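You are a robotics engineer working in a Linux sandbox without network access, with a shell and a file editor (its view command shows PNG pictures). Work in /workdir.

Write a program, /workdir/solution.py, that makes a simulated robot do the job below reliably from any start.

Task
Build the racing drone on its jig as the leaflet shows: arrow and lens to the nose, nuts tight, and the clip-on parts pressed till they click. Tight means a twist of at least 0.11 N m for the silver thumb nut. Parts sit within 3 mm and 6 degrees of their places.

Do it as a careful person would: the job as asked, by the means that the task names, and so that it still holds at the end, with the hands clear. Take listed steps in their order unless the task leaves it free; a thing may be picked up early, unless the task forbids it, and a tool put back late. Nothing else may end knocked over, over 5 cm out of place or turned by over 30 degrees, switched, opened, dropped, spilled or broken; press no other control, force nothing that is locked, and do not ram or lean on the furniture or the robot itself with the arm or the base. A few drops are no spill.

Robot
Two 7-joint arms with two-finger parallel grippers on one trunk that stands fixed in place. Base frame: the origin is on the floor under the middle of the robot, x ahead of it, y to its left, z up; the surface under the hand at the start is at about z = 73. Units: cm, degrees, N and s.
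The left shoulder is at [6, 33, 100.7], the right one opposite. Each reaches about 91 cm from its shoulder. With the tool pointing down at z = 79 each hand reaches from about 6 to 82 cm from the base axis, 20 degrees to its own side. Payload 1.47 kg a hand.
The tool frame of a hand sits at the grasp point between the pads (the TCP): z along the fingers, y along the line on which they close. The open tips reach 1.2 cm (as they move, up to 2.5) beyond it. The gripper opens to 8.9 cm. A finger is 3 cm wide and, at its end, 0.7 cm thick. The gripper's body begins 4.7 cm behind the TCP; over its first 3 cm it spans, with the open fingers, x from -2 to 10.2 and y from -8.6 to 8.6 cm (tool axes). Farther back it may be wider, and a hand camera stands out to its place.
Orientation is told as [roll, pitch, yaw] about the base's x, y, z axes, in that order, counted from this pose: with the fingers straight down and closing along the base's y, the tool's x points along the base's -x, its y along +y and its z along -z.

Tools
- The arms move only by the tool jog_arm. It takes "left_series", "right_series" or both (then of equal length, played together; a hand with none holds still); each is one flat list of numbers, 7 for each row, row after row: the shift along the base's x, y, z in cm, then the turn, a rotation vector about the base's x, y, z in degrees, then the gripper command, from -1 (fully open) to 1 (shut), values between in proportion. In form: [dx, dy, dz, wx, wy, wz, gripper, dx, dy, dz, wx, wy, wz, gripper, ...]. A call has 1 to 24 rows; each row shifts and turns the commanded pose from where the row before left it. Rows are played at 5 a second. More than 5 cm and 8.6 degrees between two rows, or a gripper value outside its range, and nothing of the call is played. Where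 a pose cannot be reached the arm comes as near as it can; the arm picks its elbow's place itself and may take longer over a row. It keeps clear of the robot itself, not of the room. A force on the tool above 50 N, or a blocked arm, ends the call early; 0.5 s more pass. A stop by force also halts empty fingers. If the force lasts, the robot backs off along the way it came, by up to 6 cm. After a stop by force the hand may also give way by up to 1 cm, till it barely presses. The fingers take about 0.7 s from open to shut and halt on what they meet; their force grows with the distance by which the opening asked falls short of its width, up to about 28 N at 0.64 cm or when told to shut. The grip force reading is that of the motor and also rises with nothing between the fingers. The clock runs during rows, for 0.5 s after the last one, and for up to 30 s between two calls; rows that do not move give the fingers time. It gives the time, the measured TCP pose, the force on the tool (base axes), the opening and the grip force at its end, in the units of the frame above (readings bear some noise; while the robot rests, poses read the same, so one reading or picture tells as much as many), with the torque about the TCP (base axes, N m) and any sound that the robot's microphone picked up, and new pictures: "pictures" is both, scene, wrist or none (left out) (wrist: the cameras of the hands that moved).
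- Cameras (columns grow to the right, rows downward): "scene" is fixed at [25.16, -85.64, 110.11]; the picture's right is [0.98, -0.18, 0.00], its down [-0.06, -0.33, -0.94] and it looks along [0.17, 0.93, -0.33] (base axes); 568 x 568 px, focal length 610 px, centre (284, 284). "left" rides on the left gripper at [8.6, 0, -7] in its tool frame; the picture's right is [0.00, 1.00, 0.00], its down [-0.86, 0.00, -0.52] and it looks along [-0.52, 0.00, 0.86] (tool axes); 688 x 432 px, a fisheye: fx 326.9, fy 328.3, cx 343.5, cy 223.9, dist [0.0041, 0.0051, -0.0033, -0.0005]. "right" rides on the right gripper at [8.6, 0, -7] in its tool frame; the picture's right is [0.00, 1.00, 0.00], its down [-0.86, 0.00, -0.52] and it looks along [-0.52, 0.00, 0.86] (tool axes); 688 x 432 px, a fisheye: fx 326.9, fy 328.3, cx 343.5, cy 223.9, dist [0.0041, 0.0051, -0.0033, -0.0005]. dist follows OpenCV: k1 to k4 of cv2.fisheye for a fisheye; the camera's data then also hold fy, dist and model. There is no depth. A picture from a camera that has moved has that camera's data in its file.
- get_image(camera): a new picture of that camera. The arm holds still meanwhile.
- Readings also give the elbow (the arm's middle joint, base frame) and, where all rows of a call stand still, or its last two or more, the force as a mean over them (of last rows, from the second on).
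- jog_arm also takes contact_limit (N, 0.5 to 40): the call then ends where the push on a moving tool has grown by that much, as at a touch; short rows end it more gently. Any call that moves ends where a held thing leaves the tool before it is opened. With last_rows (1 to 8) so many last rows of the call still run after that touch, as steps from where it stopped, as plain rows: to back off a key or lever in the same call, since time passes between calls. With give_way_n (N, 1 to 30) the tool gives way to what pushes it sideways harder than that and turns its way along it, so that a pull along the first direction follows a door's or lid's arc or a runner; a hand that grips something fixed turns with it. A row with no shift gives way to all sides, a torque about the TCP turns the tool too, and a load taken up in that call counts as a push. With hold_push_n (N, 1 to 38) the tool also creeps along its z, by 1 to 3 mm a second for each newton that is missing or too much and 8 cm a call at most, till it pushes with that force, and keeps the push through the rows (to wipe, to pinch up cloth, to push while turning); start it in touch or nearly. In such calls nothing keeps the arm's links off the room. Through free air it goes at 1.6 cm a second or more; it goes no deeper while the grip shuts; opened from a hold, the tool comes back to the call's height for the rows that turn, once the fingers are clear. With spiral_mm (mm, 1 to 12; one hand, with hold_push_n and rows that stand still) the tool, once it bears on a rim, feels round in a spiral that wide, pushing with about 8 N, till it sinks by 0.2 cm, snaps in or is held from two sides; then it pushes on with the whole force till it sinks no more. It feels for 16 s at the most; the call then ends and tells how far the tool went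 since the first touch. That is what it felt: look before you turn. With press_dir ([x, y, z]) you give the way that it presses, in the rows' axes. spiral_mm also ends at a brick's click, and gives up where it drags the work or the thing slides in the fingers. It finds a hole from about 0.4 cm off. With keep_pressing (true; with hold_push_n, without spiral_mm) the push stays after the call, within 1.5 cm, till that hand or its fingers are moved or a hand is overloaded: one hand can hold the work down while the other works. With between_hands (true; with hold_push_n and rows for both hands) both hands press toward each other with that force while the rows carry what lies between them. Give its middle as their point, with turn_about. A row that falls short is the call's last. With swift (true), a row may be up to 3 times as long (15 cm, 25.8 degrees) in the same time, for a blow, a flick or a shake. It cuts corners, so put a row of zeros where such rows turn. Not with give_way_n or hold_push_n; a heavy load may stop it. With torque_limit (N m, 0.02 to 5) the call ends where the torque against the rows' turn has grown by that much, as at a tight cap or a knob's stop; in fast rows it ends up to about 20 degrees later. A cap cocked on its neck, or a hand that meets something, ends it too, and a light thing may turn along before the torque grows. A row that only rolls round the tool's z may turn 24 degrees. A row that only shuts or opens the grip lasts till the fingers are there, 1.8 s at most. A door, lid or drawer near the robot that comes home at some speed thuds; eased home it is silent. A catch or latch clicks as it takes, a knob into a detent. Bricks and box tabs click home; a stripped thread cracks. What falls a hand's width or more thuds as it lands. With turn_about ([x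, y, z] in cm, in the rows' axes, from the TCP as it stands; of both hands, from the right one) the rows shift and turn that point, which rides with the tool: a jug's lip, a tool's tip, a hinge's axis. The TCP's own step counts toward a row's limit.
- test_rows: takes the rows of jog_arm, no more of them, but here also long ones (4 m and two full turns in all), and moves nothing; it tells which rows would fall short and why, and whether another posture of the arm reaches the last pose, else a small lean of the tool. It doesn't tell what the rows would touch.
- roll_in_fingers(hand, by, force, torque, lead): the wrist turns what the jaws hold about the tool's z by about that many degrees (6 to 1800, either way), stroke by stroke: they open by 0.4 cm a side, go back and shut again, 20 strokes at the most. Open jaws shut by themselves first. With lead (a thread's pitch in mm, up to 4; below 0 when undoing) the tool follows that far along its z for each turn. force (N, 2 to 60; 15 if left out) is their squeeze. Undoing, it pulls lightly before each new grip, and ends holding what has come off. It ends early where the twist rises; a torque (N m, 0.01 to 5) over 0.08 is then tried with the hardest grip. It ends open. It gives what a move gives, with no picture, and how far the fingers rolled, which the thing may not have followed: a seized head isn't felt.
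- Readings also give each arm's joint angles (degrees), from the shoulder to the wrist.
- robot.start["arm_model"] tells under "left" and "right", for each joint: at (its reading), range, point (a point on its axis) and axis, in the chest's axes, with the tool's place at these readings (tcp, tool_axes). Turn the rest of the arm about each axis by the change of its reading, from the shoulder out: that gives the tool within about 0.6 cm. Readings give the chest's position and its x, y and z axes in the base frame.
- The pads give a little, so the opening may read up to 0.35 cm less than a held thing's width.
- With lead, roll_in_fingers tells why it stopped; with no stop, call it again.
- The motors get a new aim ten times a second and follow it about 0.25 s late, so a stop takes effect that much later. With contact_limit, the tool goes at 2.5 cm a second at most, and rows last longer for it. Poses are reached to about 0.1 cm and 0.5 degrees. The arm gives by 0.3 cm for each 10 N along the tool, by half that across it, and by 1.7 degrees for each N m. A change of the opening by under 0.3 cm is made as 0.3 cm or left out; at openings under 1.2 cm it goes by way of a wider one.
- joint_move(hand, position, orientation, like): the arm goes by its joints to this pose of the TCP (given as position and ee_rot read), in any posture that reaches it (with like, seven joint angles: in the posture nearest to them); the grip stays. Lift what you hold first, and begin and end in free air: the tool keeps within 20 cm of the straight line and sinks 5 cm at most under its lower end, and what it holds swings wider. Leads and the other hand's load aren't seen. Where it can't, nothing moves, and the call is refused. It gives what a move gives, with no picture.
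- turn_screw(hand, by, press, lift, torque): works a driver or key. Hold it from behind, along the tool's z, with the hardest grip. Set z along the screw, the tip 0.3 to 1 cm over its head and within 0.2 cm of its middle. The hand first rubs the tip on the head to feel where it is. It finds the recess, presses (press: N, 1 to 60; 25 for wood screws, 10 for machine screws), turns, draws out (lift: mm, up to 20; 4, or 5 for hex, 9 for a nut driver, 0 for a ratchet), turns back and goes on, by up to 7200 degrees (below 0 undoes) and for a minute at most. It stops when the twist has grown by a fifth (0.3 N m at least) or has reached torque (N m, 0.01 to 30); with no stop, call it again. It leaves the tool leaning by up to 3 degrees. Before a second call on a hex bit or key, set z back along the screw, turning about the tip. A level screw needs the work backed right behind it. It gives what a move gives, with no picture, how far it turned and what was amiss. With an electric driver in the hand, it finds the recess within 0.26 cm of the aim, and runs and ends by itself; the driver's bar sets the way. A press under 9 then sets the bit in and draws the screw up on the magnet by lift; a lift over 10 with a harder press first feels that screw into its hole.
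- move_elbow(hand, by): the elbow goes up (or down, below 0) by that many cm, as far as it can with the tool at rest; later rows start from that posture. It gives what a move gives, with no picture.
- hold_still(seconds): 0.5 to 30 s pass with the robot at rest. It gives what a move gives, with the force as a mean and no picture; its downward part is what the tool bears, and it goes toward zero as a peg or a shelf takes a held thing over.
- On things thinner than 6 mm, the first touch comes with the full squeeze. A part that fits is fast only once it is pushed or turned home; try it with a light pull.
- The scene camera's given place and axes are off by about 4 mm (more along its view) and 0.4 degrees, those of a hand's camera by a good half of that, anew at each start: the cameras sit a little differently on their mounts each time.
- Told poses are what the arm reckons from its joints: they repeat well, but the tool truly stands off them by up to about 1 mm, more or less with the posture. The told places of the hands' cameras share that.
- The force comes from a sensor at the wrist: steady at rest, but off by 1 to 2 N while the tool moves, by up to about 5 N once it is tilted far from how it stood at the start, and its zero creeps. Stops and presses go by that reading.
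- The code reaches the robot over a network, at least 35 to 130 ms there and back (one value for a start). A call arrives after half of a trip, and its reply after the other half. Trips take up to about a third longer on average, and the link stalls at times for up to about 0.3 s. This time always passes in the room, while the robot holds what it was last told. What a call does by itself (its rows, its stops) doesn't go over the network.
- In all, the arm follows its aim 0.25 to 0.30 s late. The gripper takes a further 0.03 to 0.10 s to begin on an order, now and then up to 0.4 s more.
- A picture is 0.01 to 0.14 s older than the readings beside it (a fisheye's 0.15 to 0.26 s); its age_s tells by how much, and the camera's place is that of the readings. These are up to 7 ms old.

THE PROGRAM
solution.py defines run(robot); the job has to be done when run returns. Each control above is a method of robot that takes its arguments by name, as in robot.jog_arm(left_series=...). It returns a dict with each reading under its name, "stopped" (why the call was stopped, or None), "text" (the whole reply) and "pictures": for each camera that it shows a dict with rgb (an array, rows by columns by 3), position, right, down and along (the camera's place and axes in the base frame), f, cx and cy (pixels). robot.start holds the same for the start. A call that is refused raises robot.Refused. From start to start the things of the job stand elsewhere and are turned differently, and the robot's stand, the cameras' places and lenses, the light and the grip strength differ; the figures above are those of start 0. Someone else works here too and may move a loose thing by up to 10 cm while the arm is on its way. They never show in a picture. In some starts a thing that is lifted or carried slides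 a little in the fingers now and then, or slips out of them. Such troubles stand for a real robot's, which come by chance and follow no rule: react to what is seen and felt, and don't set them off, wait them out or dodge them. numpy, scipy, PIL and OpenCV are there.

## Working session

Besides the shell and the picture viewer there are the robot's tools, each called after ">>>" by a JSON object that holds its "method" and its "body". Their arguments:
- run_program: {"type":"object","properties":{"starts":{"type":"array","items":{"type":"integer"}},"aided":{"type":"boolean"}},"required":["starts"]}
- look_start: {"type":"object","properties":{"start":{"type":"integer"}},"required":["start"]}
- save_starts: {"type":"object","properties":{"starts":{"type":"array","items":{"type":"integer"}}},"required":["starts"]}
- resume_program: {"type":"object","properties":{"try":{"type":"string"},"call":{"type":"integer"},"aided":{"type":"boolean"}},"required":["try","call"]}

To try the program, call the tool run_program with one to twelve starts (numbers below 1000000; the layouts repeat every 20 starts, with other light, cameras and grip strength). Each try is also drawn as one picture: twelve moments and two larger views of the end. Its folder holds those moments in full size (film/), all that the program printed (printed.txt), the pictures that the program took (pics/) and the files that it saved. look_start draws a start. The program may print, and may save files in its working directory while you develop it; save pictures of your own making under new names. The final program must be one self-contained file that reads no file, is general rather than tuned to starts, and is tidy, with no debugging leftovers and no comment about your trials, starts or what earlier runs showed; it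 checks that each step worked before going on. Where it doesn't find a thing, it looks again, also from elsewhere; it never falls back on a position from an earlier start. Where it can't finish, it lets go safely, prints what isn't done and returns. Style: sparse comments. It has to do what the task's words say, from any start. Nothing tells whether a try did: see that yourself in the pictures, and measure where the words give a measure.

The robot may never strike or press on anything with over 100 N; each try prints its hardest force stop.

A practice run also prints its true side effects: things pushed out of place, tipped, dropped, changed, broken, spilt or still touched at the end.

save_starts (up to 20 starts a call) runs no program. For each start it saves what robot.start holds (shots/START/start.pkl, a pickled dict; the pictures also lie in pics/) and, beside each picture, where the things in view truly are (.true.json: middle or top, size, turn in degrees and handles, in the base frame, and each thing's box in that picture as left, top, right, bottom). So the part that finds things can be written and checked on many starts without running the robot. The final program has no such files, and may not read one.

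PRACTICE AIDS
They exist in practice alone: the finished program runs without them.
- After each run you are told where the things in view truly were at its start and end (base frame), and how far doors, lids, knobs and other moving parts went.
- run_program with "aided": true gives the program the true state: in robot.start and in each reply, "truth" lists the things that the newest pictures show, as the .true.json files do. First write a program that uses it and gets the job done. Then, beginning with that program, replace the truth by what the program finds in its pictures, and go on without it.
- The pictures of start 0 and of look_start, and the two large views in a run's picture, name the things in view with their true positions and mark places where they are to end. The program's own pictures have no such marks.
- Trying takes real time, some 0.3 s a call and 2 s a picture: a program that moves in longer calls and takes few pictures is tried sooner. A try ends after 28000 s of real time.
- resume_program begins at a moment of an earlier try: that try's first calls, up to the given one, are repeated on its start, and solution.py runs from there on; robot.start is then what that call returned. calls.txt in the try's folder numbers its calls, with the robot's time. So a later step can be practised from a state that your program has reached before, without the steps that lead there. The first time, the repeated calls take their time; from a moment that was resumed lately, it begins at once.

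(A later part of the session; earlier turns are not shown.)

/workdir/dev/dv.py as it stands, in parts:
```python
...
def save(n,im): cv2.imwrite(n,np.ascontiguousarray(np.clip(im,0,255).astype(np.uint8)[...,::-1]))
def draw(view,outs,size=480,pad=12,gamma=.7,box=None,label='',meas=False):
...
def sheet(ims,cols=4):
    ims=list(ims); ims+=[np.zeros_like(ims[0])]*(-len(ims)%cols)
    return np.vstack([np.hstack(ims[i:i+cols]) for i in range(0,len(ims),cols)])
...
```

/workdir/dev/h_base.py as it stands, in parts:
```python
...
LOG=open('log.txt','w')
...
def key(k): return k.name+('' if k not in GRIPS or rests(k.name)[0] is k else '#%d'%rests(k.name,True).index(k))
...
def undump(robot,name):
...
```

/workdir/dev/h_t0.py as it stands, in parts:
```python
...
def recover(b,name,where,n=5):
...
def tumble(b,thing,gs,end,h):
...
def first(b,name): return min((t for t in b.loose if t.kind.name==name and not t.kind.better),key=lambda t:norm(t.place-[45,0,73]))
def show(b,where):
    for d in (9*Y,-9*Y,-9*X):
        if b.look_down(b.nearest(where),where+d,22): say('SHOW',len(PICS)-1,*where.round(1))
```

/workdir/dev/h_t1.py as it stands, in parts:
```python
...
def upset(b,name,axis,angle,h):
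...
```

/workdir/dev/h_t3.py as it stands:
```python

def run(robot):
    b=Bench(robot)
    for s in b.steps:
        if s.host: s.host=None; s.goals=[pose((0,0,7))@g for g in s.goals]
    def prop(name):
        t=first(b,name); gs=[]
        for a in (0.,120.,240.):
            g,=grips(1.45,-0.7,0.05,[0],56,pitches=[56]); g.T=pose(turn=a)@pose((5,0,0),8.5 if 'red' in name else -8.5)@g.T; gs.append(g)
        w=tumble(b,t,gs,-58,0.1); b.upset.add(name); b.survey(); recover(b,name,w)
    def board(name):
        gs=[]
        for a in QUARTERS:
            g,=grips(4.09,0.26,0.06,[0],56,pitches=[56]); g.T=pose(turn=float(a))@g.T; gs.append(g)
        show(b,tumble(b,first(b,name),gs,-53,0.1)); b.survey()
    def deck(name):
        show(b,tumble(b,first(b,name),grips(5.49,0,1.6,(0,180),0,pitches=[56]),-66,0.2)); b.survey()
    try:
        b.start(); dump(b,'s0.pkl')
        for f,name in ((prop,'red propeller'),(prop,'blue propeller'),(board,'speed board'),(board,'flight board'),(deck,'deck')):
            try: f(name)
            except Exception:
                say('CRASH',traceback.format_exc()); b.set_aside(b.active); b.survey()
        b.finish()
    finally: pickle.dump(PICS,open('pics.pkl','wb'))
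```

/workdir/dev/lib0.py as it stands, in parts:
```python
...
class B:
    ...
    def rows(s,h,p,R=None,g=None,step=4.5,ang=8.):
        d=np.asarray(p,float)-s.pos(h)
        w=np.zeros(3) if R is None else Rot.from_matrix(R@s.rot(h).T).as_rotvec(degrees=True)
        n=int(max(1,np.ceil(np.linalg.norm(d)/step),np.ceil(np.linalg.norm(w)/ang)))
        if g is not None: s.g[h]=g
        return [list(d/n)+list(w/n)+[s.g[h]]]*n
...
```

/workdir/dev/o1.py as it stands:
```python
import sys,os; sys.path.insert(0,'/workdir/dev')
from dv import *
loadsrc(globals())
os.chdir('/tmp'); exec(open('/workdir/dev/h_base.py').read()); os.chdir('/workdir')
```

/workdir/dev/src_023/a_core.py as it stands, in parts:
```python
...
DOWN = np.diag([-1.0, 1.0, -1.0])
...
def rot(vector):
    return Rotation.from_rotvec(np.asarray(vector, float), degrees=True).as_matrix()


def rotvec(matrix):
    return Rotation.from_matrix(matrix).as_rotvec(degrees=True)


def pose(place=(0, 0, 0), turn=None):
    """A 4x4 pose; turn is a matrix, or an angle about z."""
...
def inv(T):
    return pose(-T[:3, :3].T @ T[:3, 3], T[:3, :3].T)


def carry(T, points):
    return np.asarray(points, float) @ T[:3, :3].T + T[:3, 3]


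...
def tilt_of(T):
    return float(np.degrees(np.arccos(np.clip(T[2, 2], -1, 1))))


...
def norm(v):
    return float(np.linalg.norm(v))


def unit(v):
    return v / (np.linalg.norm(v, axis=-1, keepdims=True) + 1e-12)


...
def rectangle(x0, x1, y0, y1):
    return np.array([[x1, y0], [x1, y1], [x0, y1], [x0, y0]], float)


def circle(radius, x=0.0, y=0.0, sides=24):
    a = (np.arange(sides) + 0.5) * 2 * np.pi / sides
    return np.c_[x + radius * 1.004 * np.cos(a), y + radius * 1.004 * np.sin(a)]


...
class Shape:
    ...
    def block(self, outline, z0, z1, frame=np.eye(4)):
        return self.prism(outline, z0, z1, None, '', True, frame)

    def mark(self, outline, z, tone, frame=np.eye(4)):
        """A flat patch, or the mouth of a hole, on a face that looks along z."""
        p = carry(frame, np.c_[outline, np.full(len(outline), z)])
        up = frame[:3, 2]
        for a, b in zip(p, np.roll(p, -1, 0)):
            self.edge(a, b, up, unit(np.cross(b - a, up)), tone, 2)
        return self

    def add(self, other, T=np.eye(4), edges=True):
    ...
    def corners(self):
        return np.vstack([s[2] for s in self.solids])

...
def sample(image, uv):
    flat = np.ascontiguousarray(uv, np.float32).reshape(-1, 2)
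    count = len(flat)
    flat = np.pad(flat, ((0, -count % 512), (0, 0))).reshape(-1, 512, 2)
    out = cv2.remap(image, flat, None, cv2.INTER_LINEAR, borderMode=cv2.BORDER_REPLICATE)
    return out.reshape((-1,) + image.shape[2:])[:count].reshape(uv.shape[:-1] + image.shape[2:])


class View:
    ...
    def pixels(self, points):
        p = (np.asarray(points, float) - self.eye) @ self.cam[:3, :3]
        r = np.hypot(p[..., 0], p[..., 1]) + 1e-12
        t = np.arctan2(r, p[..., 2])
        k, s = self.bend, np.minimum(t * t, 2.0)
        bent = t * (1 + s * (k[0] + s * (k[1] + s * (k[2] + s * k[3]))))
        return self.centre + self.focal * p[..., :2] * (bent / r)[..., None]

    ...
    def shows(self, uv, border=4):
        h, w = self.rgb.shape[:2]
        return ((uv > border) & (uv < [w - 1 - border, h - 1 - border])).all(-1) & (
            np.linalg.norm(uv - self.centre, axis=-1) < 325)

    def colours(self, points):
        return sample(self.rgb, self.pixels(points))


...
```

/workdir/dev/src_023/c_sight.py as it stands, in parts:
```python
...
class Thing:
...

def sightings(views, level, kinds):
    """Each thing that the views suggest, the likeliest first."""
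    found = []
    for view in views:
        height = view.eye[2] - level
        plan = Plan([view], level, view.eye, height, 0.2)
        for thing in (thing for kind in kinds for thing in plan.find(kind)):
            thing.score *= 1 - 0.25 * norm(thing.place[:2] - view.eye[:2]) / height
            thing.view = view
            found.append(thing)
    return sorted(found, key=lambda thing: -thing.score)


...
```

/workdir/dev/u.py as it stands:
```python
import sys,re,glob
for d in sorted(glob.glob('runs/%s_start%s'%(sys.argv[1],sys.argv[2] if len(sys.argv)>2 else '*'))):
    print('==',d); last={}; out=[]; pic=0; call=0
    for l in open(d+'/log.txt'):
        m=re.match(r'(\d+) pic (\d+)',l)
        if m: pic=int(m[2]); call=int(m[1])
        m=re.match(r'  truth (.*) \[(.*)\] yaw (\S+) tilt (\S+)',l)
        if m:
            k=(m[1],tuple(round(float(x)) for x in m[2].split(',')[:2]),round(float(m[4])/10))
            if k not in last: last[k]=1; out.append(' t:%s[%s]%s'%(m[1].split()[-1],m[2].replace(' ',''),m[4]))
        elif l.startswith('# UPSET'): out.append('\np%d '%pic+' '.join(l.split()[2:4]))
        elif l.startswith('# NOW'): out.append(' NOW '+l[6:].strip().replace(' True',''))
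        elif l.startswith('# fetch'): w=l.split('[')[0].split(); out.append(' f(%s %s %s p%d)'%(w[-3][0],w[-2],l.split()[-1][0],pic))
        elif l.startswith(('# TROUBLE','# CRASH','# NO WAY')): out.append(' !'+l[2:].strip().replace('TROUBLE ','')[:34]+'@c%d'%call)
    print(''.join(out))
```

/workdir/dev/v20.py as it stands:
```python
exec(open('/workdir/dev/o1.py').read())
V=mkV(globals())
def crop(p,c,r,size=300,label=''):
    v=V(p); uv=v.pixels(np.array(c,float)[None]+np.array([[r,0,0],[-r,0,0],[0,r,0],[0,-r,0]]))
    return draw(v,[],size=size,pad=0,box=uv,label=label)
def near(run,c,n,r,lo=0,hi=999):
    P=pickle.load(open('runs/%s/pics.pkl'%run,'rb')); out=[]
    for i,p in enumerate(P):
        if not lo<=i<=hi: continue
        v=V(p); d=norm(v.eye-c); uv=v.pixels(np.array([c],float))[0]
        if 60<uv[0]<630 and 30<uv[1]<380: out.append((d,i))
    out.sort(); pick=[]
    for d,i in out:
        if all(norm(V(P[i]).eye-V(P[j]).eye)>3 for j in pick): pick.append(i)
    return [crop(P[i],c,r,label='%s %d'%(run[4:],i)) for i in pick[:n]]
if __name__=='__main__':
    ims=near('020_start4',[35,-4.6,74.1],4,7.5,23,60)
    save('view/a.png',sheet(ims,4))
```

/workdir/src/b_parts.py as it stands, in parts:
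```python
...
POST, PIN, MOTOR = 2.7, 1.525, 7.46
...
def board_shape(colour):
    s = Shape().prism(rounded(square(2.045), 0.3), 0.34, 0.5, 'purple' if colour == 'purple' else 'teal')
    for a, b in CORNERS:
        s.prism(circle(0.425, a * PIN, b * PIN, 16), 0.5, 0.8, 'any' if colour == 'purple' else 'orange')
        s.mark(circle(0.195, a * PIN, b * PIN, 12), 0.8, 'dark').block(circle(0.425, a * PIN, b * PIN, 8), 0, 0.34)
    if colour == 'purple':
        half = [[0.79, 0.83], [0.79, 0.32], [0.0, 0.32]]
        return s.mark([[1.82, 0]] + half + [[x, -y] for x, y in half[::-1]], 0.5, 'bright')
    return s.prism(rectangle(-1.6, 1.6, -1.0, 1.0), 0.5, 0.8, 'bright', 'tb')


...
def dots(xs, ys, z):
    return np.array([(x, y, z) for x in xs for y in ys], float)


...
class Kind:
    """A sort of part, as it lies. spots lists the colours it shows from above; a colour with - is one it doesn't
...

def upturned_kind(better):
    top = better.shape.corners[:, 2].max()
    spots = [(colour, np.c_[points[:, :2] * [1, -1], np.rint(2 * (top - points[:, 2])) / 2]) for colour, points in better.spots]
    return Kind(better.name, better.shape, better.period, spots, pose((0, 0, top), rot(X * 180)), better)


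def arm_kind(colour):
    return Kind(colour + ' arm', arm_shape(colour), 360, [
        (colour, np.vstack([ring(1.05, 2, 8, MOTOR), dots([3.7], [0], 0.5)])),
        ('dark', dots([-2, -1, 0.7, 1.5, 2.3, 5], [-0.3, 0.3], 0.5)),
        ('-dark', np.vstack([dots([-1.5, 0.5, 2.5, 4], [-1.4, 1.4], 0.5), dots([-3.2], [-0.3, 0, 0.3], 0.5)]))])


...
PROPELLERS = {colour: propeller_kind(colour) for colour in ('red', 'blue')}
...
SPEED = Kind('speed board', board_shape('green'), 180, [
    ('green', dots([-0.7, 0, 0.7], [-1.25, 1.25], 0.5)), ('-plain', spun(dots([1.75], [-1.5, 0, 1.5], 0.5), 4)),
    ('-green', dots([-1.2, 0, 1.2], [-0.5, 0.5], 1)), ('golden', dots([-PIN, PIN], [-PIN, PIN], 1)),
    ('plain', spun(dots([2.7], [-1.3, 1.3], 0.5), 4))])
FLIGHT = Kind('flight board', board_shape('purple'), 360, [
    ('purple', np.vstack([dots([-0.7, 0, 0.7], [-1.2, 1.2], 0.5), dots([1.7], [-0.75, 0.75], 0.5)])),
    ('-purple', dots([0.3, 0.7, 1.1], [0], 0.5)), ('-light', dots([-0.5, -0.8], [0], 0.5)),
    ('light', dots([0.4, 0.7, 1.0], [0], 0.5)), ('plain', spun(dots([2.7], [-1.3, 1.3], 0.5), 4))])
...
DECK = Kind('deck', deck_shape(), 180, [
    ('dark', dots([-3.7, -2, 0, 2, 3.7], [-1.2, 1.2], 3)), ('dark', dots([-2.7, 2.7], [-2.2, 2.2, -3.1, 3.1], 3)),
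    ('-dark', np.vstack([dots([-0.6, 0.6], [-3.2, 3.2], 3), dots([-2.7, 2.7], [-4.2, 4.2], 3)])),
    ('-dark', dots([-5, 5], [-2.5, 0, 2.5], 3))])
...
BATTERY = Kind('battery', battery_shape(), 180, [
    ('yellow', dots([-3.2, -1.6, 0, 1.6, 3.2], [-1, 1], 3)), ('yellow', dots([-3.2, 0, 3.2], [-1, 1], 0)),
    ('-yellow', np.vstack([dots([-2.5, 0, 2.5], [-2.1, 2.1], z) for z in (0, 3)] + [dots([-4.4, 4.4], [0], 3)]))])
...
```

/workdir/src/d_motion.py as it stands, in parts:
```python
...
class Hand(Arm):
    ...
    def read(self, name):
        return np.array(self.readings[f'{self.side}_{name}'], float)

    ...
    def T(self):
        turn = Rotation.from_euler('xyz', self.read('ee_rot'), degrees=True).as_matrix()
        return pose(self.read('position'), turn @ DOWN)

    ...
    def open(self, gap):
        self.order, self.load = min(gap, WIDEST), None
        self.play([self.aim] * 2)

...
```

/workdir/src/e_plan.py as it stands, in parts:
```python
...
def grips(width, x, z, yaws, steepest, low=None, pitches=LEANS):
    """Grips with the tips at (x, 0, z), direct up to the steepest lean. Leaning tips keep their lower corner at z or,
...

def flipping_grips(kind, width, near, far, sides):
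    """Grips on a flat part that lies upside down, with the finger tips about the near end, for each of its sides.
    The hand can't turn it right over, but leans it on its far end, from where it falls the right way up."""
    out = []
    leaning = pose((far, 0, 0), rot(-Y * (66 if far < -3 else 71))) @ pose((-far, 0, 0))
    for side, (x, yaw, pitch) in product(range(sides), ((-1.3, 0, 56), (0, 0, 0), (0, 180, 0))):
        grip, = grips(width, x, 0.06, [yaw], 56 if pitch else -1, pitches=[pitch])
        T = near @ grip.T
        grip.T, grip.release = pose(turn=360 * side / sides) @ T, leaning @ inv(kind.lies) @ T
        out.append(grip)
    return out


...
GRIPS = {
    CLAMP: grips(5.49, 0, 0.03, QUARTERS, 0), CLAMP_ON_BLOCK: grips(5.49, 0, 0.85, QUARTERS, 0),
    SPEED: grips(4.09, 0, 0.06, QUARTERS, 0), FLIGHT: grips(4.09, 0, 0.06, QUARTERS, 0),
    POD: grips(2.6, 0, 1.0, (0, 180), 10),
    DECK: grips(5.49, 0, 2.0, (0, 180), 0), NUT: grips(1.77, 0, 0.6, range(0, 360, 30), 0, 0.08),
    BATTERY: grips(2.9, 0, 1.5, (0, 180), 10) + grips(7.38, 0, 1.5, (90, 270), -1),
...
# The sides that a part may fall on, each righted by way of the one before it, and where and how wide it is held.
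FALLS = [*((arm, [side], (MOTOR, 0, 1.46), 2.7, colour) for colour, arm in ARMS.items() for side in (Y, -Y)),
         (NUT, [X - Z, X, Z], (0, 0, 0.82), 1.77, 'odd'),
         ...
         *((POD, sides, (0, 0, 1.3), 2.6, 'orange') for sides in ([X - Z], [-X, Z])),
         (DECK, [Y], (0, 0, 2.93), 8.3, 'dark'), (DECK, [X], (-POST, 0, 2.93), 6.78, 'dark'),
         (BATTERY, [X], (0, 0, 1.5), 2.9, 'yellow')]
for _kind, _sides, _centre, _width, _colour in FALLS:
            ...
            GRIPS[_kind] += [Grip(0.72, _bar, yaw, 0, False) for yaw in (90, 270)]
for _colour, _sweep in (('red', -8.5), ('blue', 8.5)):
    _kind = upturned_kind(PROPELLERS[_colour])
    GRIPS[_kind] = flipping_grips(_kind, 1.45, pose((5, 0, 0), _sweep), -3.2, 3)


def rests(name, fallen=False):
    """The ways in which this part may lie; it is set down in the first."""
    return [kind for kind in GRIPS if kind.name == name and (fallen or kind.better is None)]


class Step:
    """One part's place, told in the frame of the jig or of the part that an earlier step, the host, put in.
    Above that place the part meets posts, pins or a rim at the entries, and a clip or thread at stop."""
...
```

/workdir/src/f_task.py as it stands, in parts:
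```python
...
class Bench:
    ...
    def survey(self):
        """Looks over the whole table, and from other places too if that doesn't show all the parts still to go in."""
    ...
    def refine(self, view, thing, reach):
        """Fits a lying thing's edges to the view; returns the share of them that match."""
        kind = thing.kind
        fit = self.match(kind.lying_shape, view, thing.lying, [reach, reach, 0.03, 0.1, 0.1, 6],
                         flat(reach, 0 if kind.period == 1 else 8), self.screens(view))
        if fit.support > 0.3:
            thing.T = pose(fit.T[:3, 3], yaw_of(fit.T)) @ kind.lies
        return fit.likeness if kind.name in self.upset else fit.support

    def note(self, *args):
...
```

View /workdir/view/a.png

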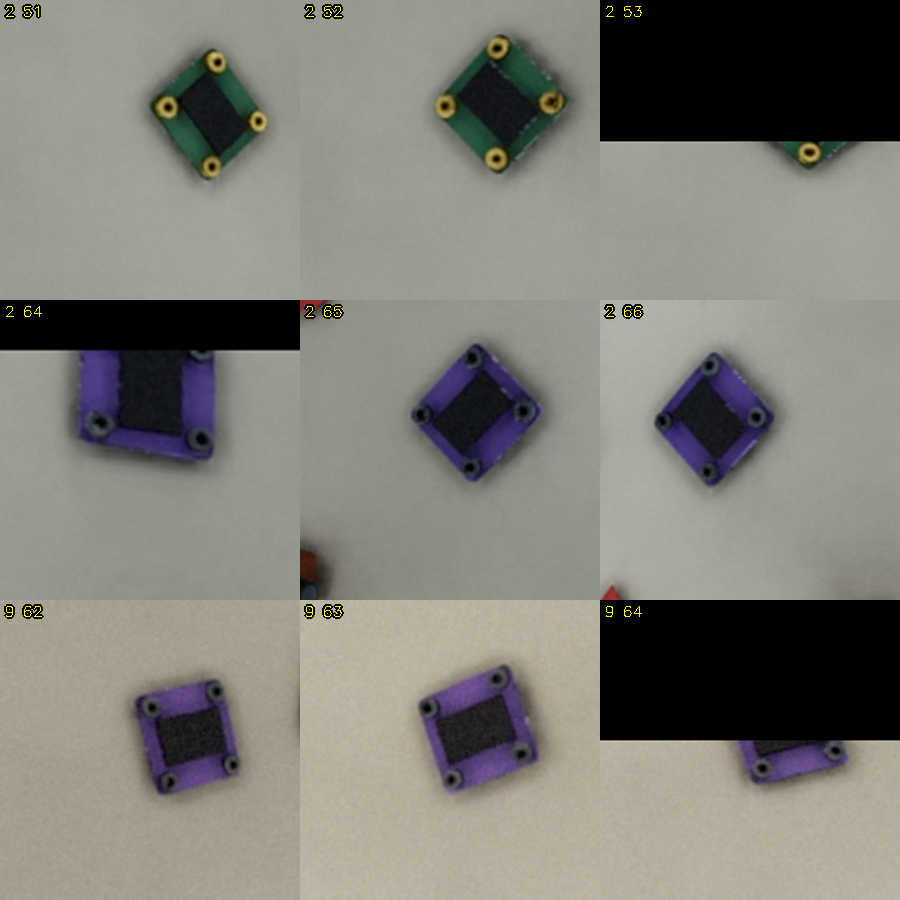

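```bash
cd /workdir && python - <<'EOF'
def sub(f,a,b,n=1):
    s=open(f).read(); assert s.count(a)>=1,(f,a); open(f,'w').write(s.replace(a,b) if n==0 else s.replace(a,b,n))
f='src/b_parts.py'
sub(f,'''        s.mark(circle(0.195, a * PIN, b * PIN, 12), 0.8, 'dark').block(circle(0.425, a * PIN, b * PIN, 8), 0, 0.34)
''','''        s.mark(circle(0.195, a * PIN, b * PIN, 12), 0.8, 'dark').block(circle(0.425, a * PIN, b * PIN, 8), 0, 0.34)
        s.mark(circle(0.195, a * PIN, b * PIN, 12), 0, 'dark', pose(turn=DOWN))
    s.mark(rectangle(-1.5, 1.5, -0.95, 0.95), -0.2, 'dark', pose(turn=DOWN))
''')
s=open(f).read(); a,b=s.index('def upturned_kind'),s.index('def arm_kind')
s=s[:a]+'''def upturned_kind(better, period, spots):
    top = better.shape.corners[:, 2].max()
    return Kind(better.name, better.shape, period, spots, pose((0, 0, top), rot(X * 180)), better)


'''+s[b:]
open(f,'w').write(s)
f='src/e_plan.py'
s=open(f).read(); a,b=s.index('for _colour, _sweep'),s.index('def rests')
s=s[:a]+'''for _colour, _sweep in (('red', -8.5), ('blue', 8.5)):
    _spots = [(colour, points + 0.5 * Z) for colour, points in PROPELLERS[_colour].spots]
    _kind = upturned_kind(PROPELLERS[_colour], 120, _spots)
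    GRIPS[_kind] = flipping_grips(_kind, 1.5, pose((5, 0, 0), _sweep), -3.2, 3, 66)
for _board, _colour in ((SPEED, 'green'), (FLIGHT, 'purple')):
    _spots = [(_colour, dots([-0.6, 0, 0.6], [-1.5, 1.5], 0.5)), ('dark', dots([-1, 0, 1], [-0.5, 0.5], 0.5)),
              ('-' + _colour, dots([-1, 0, 1], [-0.5, 0.5], 0.5)), _board.spots[-1]]
    _kind = upturned_kind(_board, 180, _spots)
    GRIPS[_kind] = flipping_grips(_kind, 4.09, pose((1.56, 0, 0)), -2.05, 4, 71)


'''+s[b:]
s=s.replace("def flipping_grips(kind, width, near, far, sides):","def flipping_grips(kind, width, near, far, sides, slope):").replace("rot(-Y * (66 if far < -3 else 71))","rot(-Y * slope)")
s=s.replace("(DECK, [X], (-POST","(DECK, [X, Z], (-POST").replace("(BATTERY, [X], (0, 0, 1.5), 2.9, 'yellow')]","(BATTERY, [X], (0, 0, 1.5), 2.9, 'yellow'), (BATTERY, [Y], (0, 0, 1.5), 7.38, 'yellow')]")
s=s.replace("(arm, [side], (MOTOR","(arm, [side, side + 2 * Z], (MOTOR")
open(f,'w').write(s)
EOF
cat > dev/v30.py <<'EOF'
exec(open('/workdir/dev/v20.py').read().split("if __name__")[0])
for k in GRIPS:
    if k.better: print(key(k),'tilt %.0f'%tilt_of(k.lies),'from %.0f'%norm(rotvec((k.better.lies@inv(k.lies))[:3,:3])),'up',k.lies[2,:3],[(g.pitch,round(g.cost)) for g in GRIPS[k] if g.direct][:6],len(GRIPS[k]))
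pts=dots(np.arange(-2.6,2.61,.2),np.arange(-.9,.91,.2),3.0)
def rough(v,T):
    l=sample(v.logs,v.pixels(carry(T,pts))).mean(-1).reshape(27,-1)
    return unit(v.eye-carry(T,[0,0,3]))@T[:3,2], np.abs(l[2:]-l[:-2]).mean()
b=undump(None,'runs/028_start2/s0.pkl'); ims=[]
for run,idx,pl,yaw in (('028_start2',(79,80,81),[48.9,38.9,73],127),('028_start16',(152,153,154),[44,-28.3,73],135)):
    P=pickle.load(open('runs/%s/pics.pkl'%run,'rb')); K=rests('battery',True)[2]
    for i in idx:
        v=V(P[i]); out=[]
        for k,y in ((BATTERY,yaw),(K,yaw+90),(K,yaw-90)):
            t=Thing(k,pose(pl,float(y))@k.lies); s=b.refine(v,t,.8); out+=['%.2f (%.2f %.3f)'%(s,*rough(v,t.T))]
        print(run,i,*out)
for run in ('023_start40','023_start42','023_start44','023_start47','023_start49','023_start56','023_start57','023_start59'):
    P=pickle.load(open('runs/%s/pics.pkl'%run,'rb')); L=open('runs/%s/log.txt'%run).read().split('\n')
    for i,l in enumerate(L):
        if l.startswith('# spot battery'):
            v=V(P[int(L[i-1].split()[-1])]); pl=[float(x) for x in l.split('[')[1].split(']')[0].split()]; T=pose(pl,float(l.split(']')[1].split()[0])); print(run,'%.2f %.3f'%rough(v,T),end='; ')
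ims.append(draw(v,[],size=400,pad=20,box=v.pixels(carry(T,pts))))
save('view/a.png',sheet(ims,1))
EOF
python dev/v30.py
```

```text
red arm#1 tilt 94 from 125 up [ 0.08 -0.99 -0.07] [(32, 19), (44, 18), (56, 17), (-10, 9), (-20, 13), (-32, 17)] 14
red arm#2 tilt 136 from 43 up [ 0.17 -0.68 -0.71] [] 0
red arm#3 tilt 94 from 125 up [ 0.08  0.99 -0.07] [(32, 19), (44, 18), (56, 17), (-10, 9), (-20, 13), (-32, 17)] 14
red arm#4 tilt 136 from 43 up [ 0.17  0.68 -0.71] [] 0
blue arm#1 tilt 94 from 125 up [ 0.08 -0.99 -0.07] [(32, 19), (44, 18), (56, 17), (-10, 9), (-20, 13), (-32, 17)] 14
blue arm#2 tilt 136 from 43 up [ 0.17 -0.68 -0.71] [] 0
blue arm#3 tilt 94 from 125 up [ 0.08  0.99 -0.07] [(32, 19), (44, 18), (56, 17), (-10, 9), (-20, 13), (-32, 17)] 14
blue arm#4 tilt 136 from 43 up [ 0.17  0.68 -0.71] [] 0
nut#1 tilt 48 from 48 up [-0.74  0.    0.67] [(0, 6), (10, 7), (-10, 9), (20, 8), (32, 10), (44, 11)] 18
nut#2 tilt 90 from 42 up [-1. -0. -0.] [(0, 5), (10, 5), (-10, 9), (20, 8), (32, 8), (44, 12)] 18
nut#3 tilt 180 from 90 up [-0.  0. -1.] [(-20, 22), (-32, 25)] 14
camera pod#1 tilt 90 from 120 up [ 0. -1.  0.] [(32, 14), (44, 13), (56, 14), (-10, 8), (-20, 8), (-32, 10)] 18
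camera pod#2 tilt 90 from 120 up [-0.  1. -0.] [(32, 14), (44, 13), (56, 14), (-10, 8), (-20, 8), (-32, 10)] 18
camera pod#3 tilt 52 from 52 up [-0.78 -0.    0.62] [(0, 6), (10, 5), (-10, 15), (20, 5), (32, 7), (44, 9)] 18
camera pod#4 tilt 90 from 180 up [ 1. -0.  0.] [(32, 18), (44, 16), (56, 16), (-10, 9), (-20, 12), (-32, 14)] 18
camera pod#5 tilt 180 from 90 up [ 0. -0. -1.] [(32, 14), (44, 16), (56, 16), (-10, 8), (-20, 10), (-32, 13)] 18
deck#1 tilt 86 from 118 up [ 0.   -1.    0.07] [(20, 10), (32, 10), (44, 12), (56, 11), (0, 6), (-10, 5)] 18
deck#2 tilt 70 from 70 up [-0.94 -0.    0.34] [(0, 6), (10, 7), (20, 7), (32, 6), (44, 9), (56, 11)] 18
deck#3 tilt 180 from 110 up [ 0.  0. -1.] [(32, 19), (0, 9), (-10, 14), (-20, 14), (-32, 17)] 14
battery#1 tilt 90 from 90 up [-1. -0. -0.] [(32, 12), (44, 12), (56, 11), (-10, 8), (-20, 7), (-32, 7)] 18
battery#2 tilt 90 from 120 up [-0. -1. -0.] [(32, 15), (44, 14), (56, 15), (-10, 8), (-20, 9), (-32, 10)] 18
red propeller#1 tilt 180 from 180 up [ 0.  0. -1.] [(56, 11), (56, 11), (56, 11)] 9
blue propeller#1 tilt 180 from 180 up [ 0.  0. -1.] [(56, 11), (56, 11), (56, 11)] 9
speed board#1 tilt 180 from 180 up [ 0.  0. -1.] [(56, 11), (56, 11), (56, 11), (56, 11)] 12
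flight board#1 tilt 180 from 180 up [ 0.  0. -1.] [(56, 11), (56, 11), (56, 11), (56, 11)] 12
028_start2 79 0.01 (0.91 0.126) 0.01 (-0.30 0.116) 0.01 (0.18 0.139)
028_start2 80 0.00 (0.89 0.120) 0.02 (0.18 0.129) 0.00 (-0.30 0.134)
028_start2 81 0.01 (0.91 0.127) 0.03 (0.26 0.136) 0.02 (-0.38 0.116)
028_start16 152 0.00 (0.91 0.117) 0.00 (-0.34 0.125) 0.00 (0.22 0.113)
028_start16 153 0.03 (0.90 0.089) 0.02 (0.22 0.106) 0.00 (-0.34 0.108)
028_start16 154 0.01 (0.91 0.089) 0.04 (0.22 0.117) 0.00 (-0.34 0.092)
023_start40 0.92 0.069; 023_start42 0.92 0.056; 023_start44 0.97 0.080; 023_start44 0.91 0.082; 023_start47 0.92 0.058; 023_start47 0.92 0.060; 023_start49 0.98 0.056; 023_start49 0.91 0.063; 023_start56 0.92 0.066; 023_start57 0.91 0.081; 023_start59 0.92 0.082; 
```

```bash
cd /workdir && sed -i 's/(arm, \[side, side + 2 \* Z\], (MOTOR/(arm, [side], (MOTOR/' src/e_plan.py && sed -i 's/,127),/,37),/; s/,135)):/,45)):/; s/^    if k.better: print/    if 0: print/' dev/v30.py && python dev/v30.py
```

```text
028_start2 79 0.53 (0.91 0.009) 0.48 (0.21 0.077) 0.59 (-0.33 0.010)
028_start2 80 0.58 (0.90 0.008) 0.59 (-0.38 0.009) 0.72 (0.26 0.053)
028_start2 81 0.57 (0.91 0.008) 0.54 (0.19 0.049) 0.67 (-0.31 0.009)
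028_start16 152 0.47 (0.92 0.004) 0.41 (0.19 0.045) 0.47 (-0.31 0.004)
028_start16 153 0.53 (0.90 0.004) 0.37 (-0.36 0.004) 0.46 (0.24 0.040)
028_start16 154 0.42 (0.92 0.004) 0.37 (0.19 0.027) 0.53 (-0.31 0.004)
023_start40 0.92 0.069; 023_start42 0.92 0.056; 023_start44 0.97 0.080; 023_start44 0.91 0.082; 023_start47 0.92 0.058; 023_start47 0.92 0.060; 023_start49 0.98 0.056; 023_start49 0.91 0.063; 023_start56 0.92 0.066; 023_start57 0.91 0.081; 023_start59 0.92 0.082; 
```

View /workdir/view/a.png

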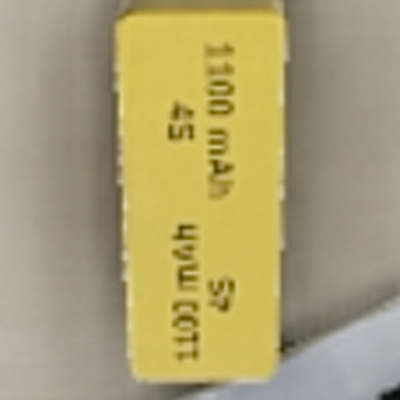

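```bash
cd /workdir && cat > dev/v31.py <<'EOF'
exec(open('/workdir/dev/v20.py').read().split("if __name__")[0])
b=undump(None,'runs/028_start2/s0.pkl'); rows=[]; b.upset={'battery'}
g=np.stack(np.meshgrid(np.arange(-4,4,.025),np.arange(-1.6,1.6,.025)),-1); g=np.dstack([g,np.full(g.shape[:2],3.)])
for run,pl,yaw in (('028_start2',[48.9,38.9,73],37),('028_start16',[44,-28.3,73],45)):
    P=pickle.load(open('runs/%s/pics.pkl'%run,'rb')); K=rests('battery',True)[2]
    for y in (yaw+90,yaw-90):
        t=Thing(K,pose(pl,float(y))@K.lies); c=carry(t.T,[0,0,3]); o=[]
        for i in range(79 if 'start2' in run else 152,len(P)):
            v=V(P[i]); f=unit(v.eye-c)@t.T[:3,2]
            if v.shows(v.pixels(c[None]),40)[0]: o.append((f/norm(v.eye-c),i,f))
        for _,i,f in sorted(o)[-2:]:
            v=V(P[i]); b.refine(v,t,.8); im=np.uint8(v.colours(carry(t.T,g))).copy(); cv2.putText(im,'%d %.2f'%(i,f),(2,12),0,.45,(255,0,0)); rows.append(im)
save('view/a.png',np.vstack([np.hstack(rows[k:k+4]) for k in (0,4)]))
EOF
python dev/v31.py
```

```text
(no output)
```

View /workdir/view/a.png

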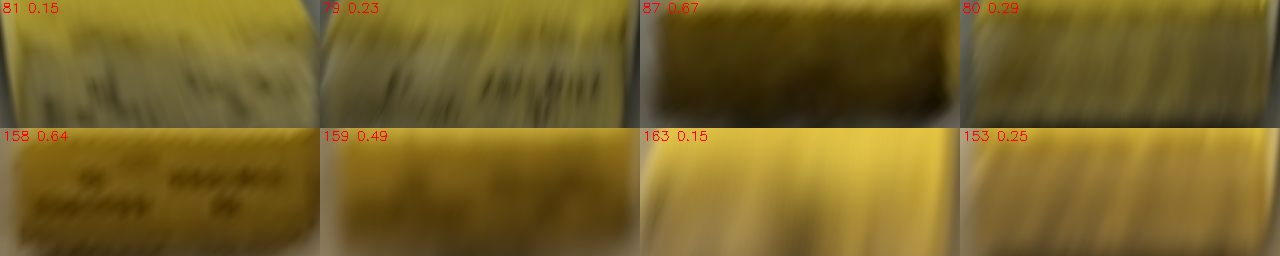

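```bash
cd /workdir && python - <<'EOF'
def sub(f,a,b,n=1):
    s=open(f).read(); assert s.count(a)>=1,(f,a); open(f,'w').write(s.replace(a,b) if n==0 else s.replace(a,b,n))
sub('src/c_sight.py','''def sightings(''','''def lettering(view, T):
    """1 if the top of a battery at this pose shows its lettering, -1 if it is blank, 0 if the view can't tell."""
    if unit(view.eye - carry(T, 3 * Z)) @ T[:3, 2] < 0.42:
        return 0
    points = dots(np.arange(-3, 3, 0.1), [-0.4, -0.25, 0.25, 0.4, -0.95, -0.8, 0.8, 0.95], 3)
    light = sample(view.logs, view.pixels(carry(T, points))).mean(-1).reshape(-1, 2, 4)
    lines, margins = np.abs(light[3:] - light[:-3]).mean((0, 2))
    return np.sign(lines - margins - 0.02)


def sightings(''')
sub('src/f_task.py','''        return fit.likeness if kind.name in self.upset else fit.support
''','''        if kind.name not in self.upset:
            return fit.support
        return fit.likeness + (0.25 * lettering(view, thing.T) if kind.name == BATTERY.name else 0)
''')
s=open('dev/h_t3.py').read()
s=s.replace("show(b,tumble(b,first(b,name),gs,-53,0.1)); b.survey()","w=tumble(b,first(b,name),gs,-53,0.1); b.upset.add(name); b.survey(); recover(b,name,w)")
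s=s.replace('''        show(b,tumble(b,first(b,name),grips(5.49,0,1.6,(0,180),0,pitches=[56]),-66,0.2)); b.survey()
''','''        gs=[]
        for a in (0.,180.):
            g,=grips(6.78,2.0,2.2,[0],56,pitches=[56]); g.T=pose(turn=a)@g.T; gs.append(g)
        w=tumble(b,first(b,name),gs,-60,0.2); b.upset.add(name); b.survey(); recover(b,name,w,7)
    def battery(name):
        w=tumble(b,first(b,name),grips(7.38,0,0.4,(90,270),0,pitches=[-32]),50,0.2); b.upset.add(name); b.survey(); recover(b,name,w,7)
''').replace("((prop,'red propeller'),(prop,'blue propeller'),(board","((battery,'battery'),(board")
open('dev/h_t3.py','w').write(s)
sub('src/c_sight.py','    return np.sign(lines - margins - 0.02)','    return np.sign(lines - margins - 0.02)')
EOF
cat >> dev/h_t3.py <<'EOF'
_let=lettering
def lettering(view,T):
    r=_let(view,T)
    if r:
        light=sample(view.logs,view.pixels(carry(T,dots(np.arange(-3,3,0.1),[-0.4,-0.25,0.25,0.4,-0.95,-0.8,0.8,0.95],3)))).mean(-1).reshape(-1,2,4)
        LOG.write('  let %d f%.2f %s\n'%(view.index,unit(view.eye-carry(T,3*Z))@T[:3,2],np.abs(light[3:]-light[:-3]).mean((0,2))*100))
    return r
EOF
python dev/build.py h_base.py h_t0.py h_t3.py
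```

```text
2058 lines
```

>>> {"method": "run_program", "body": {"starts": [2,9,13], "aided": true}}

```text
start 2: the program ran to its end; ended at 1383 s after 675 calls; force stops 0; side effects: none; picture: runs/030_start2/film.png
truly, at the start (base frame, cm): red motor arm middle [26.4, 17.0, 74.5], turned -64.0 degrees; blue motor arm middle [25.1, -20.7, 74.5], turned -79.0 degrees; red motor arm middle [28.5, 33.2, 74.5], turned 87.0 degrees; blue motor arm middle [34.3, -15.5, 74.5], turned -92.0 degrees; gold clamp plate middle [52.1, 26.6, 74.3], turned -68.0 degrees; green speed board middle [41.4, 29.9, 73.4], turned -108.0 degrees; purple flight board middle [35.3, 19.0, 73.4], turned -32.0 degrees; drone top deck middle [45.8, -14.9, 74.7], turned 89.0 degrees; orange camera pod middle [34.4, 36.6, 74.3], turned -15.0 degrees; green antenna mount middle [25.9, -4.1, 73.9], turned -138.0 degrees; silver thumb nut middle [35.2, -25.0, 73.6], turned -179.0 degrees; silver thumb nut middle [47.7, 15.4, 73.6], turned 157.0 degrees; silver thumb nut middle [25.4, -11.3, 73.6], turned 163.0 degrees; silver thumb nut middle [61.1, -7.8, 73.6], turned -17.0 degrees; yellow clip-in battery middle [60.4, 11.5, 74.6], turned 9.0 degrees; red quick-release propeller middle [35.6, 51.6, 73.8], turned 106.0 degrees
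truly, at the end (base frame, cm): red motor arm middle [26.4, 17.0, 74.5], turned -64.0 degrees; blue motor arm middle [25.1, -20.7, 74.5], turned -79.0 degrees; red motor arm middle [28.5, 33.2, 74.5], turned 87.0 degrees; blue motor arm middle [34.3, -15.5, 74.5], turned -92.0 degrees; gold clamp plate middle [52.1, 26.6, 74.3], turned -68.0 degrees; green speed board middle [30.6, 5.7, 73.4], turned 99.0 degrees; purple flight board middle [51.5, -21.9, 73.4], turned 172.0 degrees; drone top deck middle [33.1, -40.3, 76.6], turned -179.0 degrees; orange camera pod middle [34.4, 36.6, 74.3], turned -15.0 degrees; green antenna mount middle [25.9, -4.1, 73.9], turned -138.0 degrees; silver thumb nut middle [35.2, -25.0, 73.6], turned -179.0 degrees; silver thumb nut middle [47.7, 15.4, 73.6], turned 157.0 degrees; silver thumb nut middle [25.4, -11.3, 73.6], turned 163.0 degrees; silver thumb nut middle [61.1, -7.8, 73.6], turned -17.0 degrees; yellow clip-in battery middle [62.5, 2.7, 74.6], turned 10.0 degrees; red quick-release propeller middle [35.6, 51.6, 73.8], turned 106.0 degrees

start 9: the program ran to its end; ended at 843 s after 383 calls; force stops 0; side effects: none; picture: runs/030_start9/film.png
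truly, at the start (base frame, cm): red motor arm middle [52.1, 32.4, 74.5], turned 69.0 degrees; blue motor arm middle [46.7, -8.4, 74.5], turned -109.0 degrees; red motor arm middle [47.8, 5.7, 74.5], turned 55.0 degrees; blue motor arm middle [53.6, -12.3, 74.5], turned -87.0 degrees; gold clamp plate middle [73.0, 29.0, 74.3], turned -93.0 degrees; green speed board middle [60.7, 26.8, 73.4], turned 65.0 degrees; purple flight board middle [80.8, 21.4, 73.4], turned 92.0 degrees; drone top deck middle [71.4, -10.5, 74.7], turned -88.0 degrees; orange camera pod middle [54.7, 21.8, 74.3], turned 8.0 degrees; green antenna mount middle [43.3, 31.2, 73.9], turned 52.0 degrees; silver thumb nut middle [63.3, -7.6, 73.6], turned -67.0 degrees; silver thumb nut middle [59.4, -15.8, 73.6], turned 159.0 degrees; silver thumb nut middle [61.7, -22.7, 73.6], turned 49.0 degrees; silver thumb nut middle [79.8, 1.4, 73.6], turned -75.0 degrees; yellow clip-in battery middle [80.0, 10.8, 74.6], turned 99.0 degrees; red quick-release propeller middle [53.3, 49.8, 73.8], turned -83.0 degrees
truly, at the end (base frame, cm): red motor arm middle [52.1, 32.4, 74.5], turned 69.0 degrees; blue motor arm middle [46.7, -8.4, 74.5], turned -109.0 degrees; red motor arm middle [47.8, 5.6, 74.5], turned 54.0 degrees; blue motor arm middle [53.6, -12.3, 74.5], turned -87.0 degrees; gold clamp plate middle [73.0, 29.0, 74.3], turned -93.0 degrees; green speed board middle [50.1, 13.5, 73.4], turned 148.0 degrees; purple flight board middle [48.7, 22.9, 73.4], turned 49.0 degrees; drone top deck middle [52.3, -40.0, 74.7], turned -179.0 degrees; orange camera pod middle [54.7, 21.8, 74.3], turned 8.0 degrees; green antenna mount middle [43.3, 31.2, 73.9], turned 52.0 degrees; silver thumb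 nut middle [63.3, -7.6, 73.6], turned -67.0 degrees; silver thumb nut middle [59.4, -15.8, 73.6], turned 159.0 degrees; silver thumb nut middle [61.7, -22.7, 73.6], turned 49.0 degrees; silver thumb nut middle [79.8, 1.4, 73.6], turned -75.0 degrees; yellow clip-in battery middle [58.7, 33.6, 74.6], turned 135.0 degrees; red quick-release propeller middle [53.3, 49.8, 73.8], turned -83.0 degrees

start 13: the program ran to its end; ended at 941 s after 474 calls; force stops 0; side effects: none; picture: runs/030_start13/film.png
truly, at the start (base frame, cm): red motor arm middle [30.4, 35.0, 74.5], turned 67.0 degrees; blue motor arm middle [31.6, -5.7, 74.5], turned -82.0 degrees; red motor arm middle [47.8, 31.5, 74.5], turned 74.0 degrees; blue motor arm middle [38.8, -8.0, 74.5], turned -88.0 degrees; gold clamp plate middle [59.6, 36.2, 74.3], turned -95.0 degrees; green speed board middle [28.4, 10.5, 73.4], turned -18.0 degrees; purple flight board middle [62.7, 23.7, 73.4], turned -81.0 degrees; drone top deck middle [54.5, -3.2, 74.7], turned -72.0 degrees; orange camera pod middle [37.7, 5.3, 74.3], turned 79.0 degrees; green antenna mount middle [28.6, 5.1, 73.9], turned -128.0 degrees; silver thumb nut middle [65.9, -3.7, 73.6], turned -176.0 degrees; silver thumb nut middle [44.1, -0.5, 73.6], turned 67.0 degrees; silver thumb nut middle [44.6, -6.6, 73.6], turned -128.0 degrees; silver thumb nut middle [65.5, 1.4, 73.6], turned -74.0 degrees; yellow clip-in battery middle [31.3, 23.9, 74.6], turned 50.0 degrees; red quick-release propeller middle [46.5, 55.6, 73.8], turned -114.0 degrees
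truly, at the end (base frame, cm): red motor arm middle [30.4, 35.0, 74.5], turned 67.0 degrees; blue motor arm middle [31.6, -5.7, 74.5], turned -82.0 degrees; red motor arm middle [47.8, 31.5, 74.5], turned 74.0 degrees; blue motor arm middle [38.8, -8.0, 74.5], turned -88.0 degrees; gold clamp plate middle [59.6, 36.2, 74.3], turned -95.0 degrees; green speed board middle [53.2, 24.3, 73.6], turned 117.0 degrees; purple flight board middle [49.4, 42.2, 73.4], turned -174.0 degrees; drone top deck middle [49.2, -17.7, 74.7], turned 180.0 degrees; orange camera pod middle [37.7, 5.3, 74.3], turned 79.0 degrees; green antenna mount middle [28.6, 5.1, 73.9], turned -130.0 degrees; silver thumb nut middle [65.9, -3.7, 73.6], turned -176.0 degrees; silver thumb nut middle [44.1, -0.5, 73.6], turned 67.0 degrees; silver thumb nut middle [44.6, -6.6, 73.6], turned -128.0 degrees; silver thumb nut middle [65.5, 1.4, 73.6], turned -74.0 degrees; yellow clip-in battery middle [58.9, 47.7, 74.6], turned 90.0 degrees; red quick-release propeller middle [46.5, 55.6, 73.8], turned -114.0 degrees
```

```bash
cd /workdir && python dev/u.py 030; grep -h "Trouble:\|Error" runs/030_start*/log.txt
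```

```text
== runs/030_start13

p32 battery -32 t:battery[41.6,41.2,74.4]90 NOW battery#2 f(b left T p42) NOW battery#2 f(b left T p44) NOW battery#2 f(b left T p46) t:battery[58.7,47.7,74.6]180 NOW battery#2 f(b left T p49) !the grip on the battery is amiss@c152 NOW battery#2 f(b left T p70)
p89 speed board t:board[42.6,38.4,73.4]180 NOW speed board#1 f(b left T p98) t:board[42.5,38.4,73.4]180 NOW speed board
p103 flight board t:board[41.7,39.8,73.4]180 NOW flight board#1 f(b left T p114) NOW flight board
p119 deck 56 t:deck[48.2,-18.0,74.7]180 NOW deck#3 f(d right T p130) t:deck[52.2,-30.9,76.6]70 NOW deck#2 False !lost@c409 NOW deck#2 f(d right T p144) NOW deck
== runs/030_start2
 !CRASH Traceback (most recent call @c60
p31 speed board t:board[58.7,18.9,73.4]180 NOW speed board#1 f(b left F p40) t:board[52.5,17.6,73.4]180 NOW speed board#1 f(b right T p43) NOW speed board
p48 flight board t:board[59.0,18.5,73.4]180 NOW flight board#1 f(b left F p58) NOW flight board#1 f(b right T p61) t:board[52.5,17.6,73.4]180 NOW flight board
p66 deck 56 t:deck[49.1,-41.4,74.7]180 NOW deck#3 f(d right T p76) t:deck[33.1,-40.3,76.6]70 NOW deck#2 False !lost@c289 NOW deck False !lost@c352 NOW deck False !lost@c415 NOW deck False !lost@c478 NOW deck False !lost@c541 NOW deck False !lost@c602
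== runs/030_start9
 f(b left F p19)
p23 battery -32 t:battery[53.1,61.6,74.4]90 NOW battery#2 f(b left T p33) NOW battery#2 f(b left T p35) NOW battery#2 f(b left T p37) NOW battery#2 f(b left T p39) NOW battery#2 f(b left T p41) NOW battery f(b left F p44)
p48 speed board !CRASH Traceback (most recent call @c167 t:board[50.1,13.5,73.4]180
p59 flight board t:board[63.9,50.6,73.4]180 NOW flight board#1 f(b left T p70) NOW flight board
p75 deck 56 t:deck[49.3,-41.8,74.7]180 NOW deck#3 f(d right T p85) !the deck slipped out of the finger@c302 t:deck[50.2,-42.1,74.7]180 NOW deck#3 f(d right T p97) t:deck[72.5,-10.2,76.6]70 NOW deck#2 f(d right T p100) t:deck[72.6,-10.2,76.6]70 NOW deck
<run_path>.Trouble: the fingers met something
<run_path>.Trouble: the speed board slipped out of the fingers
```

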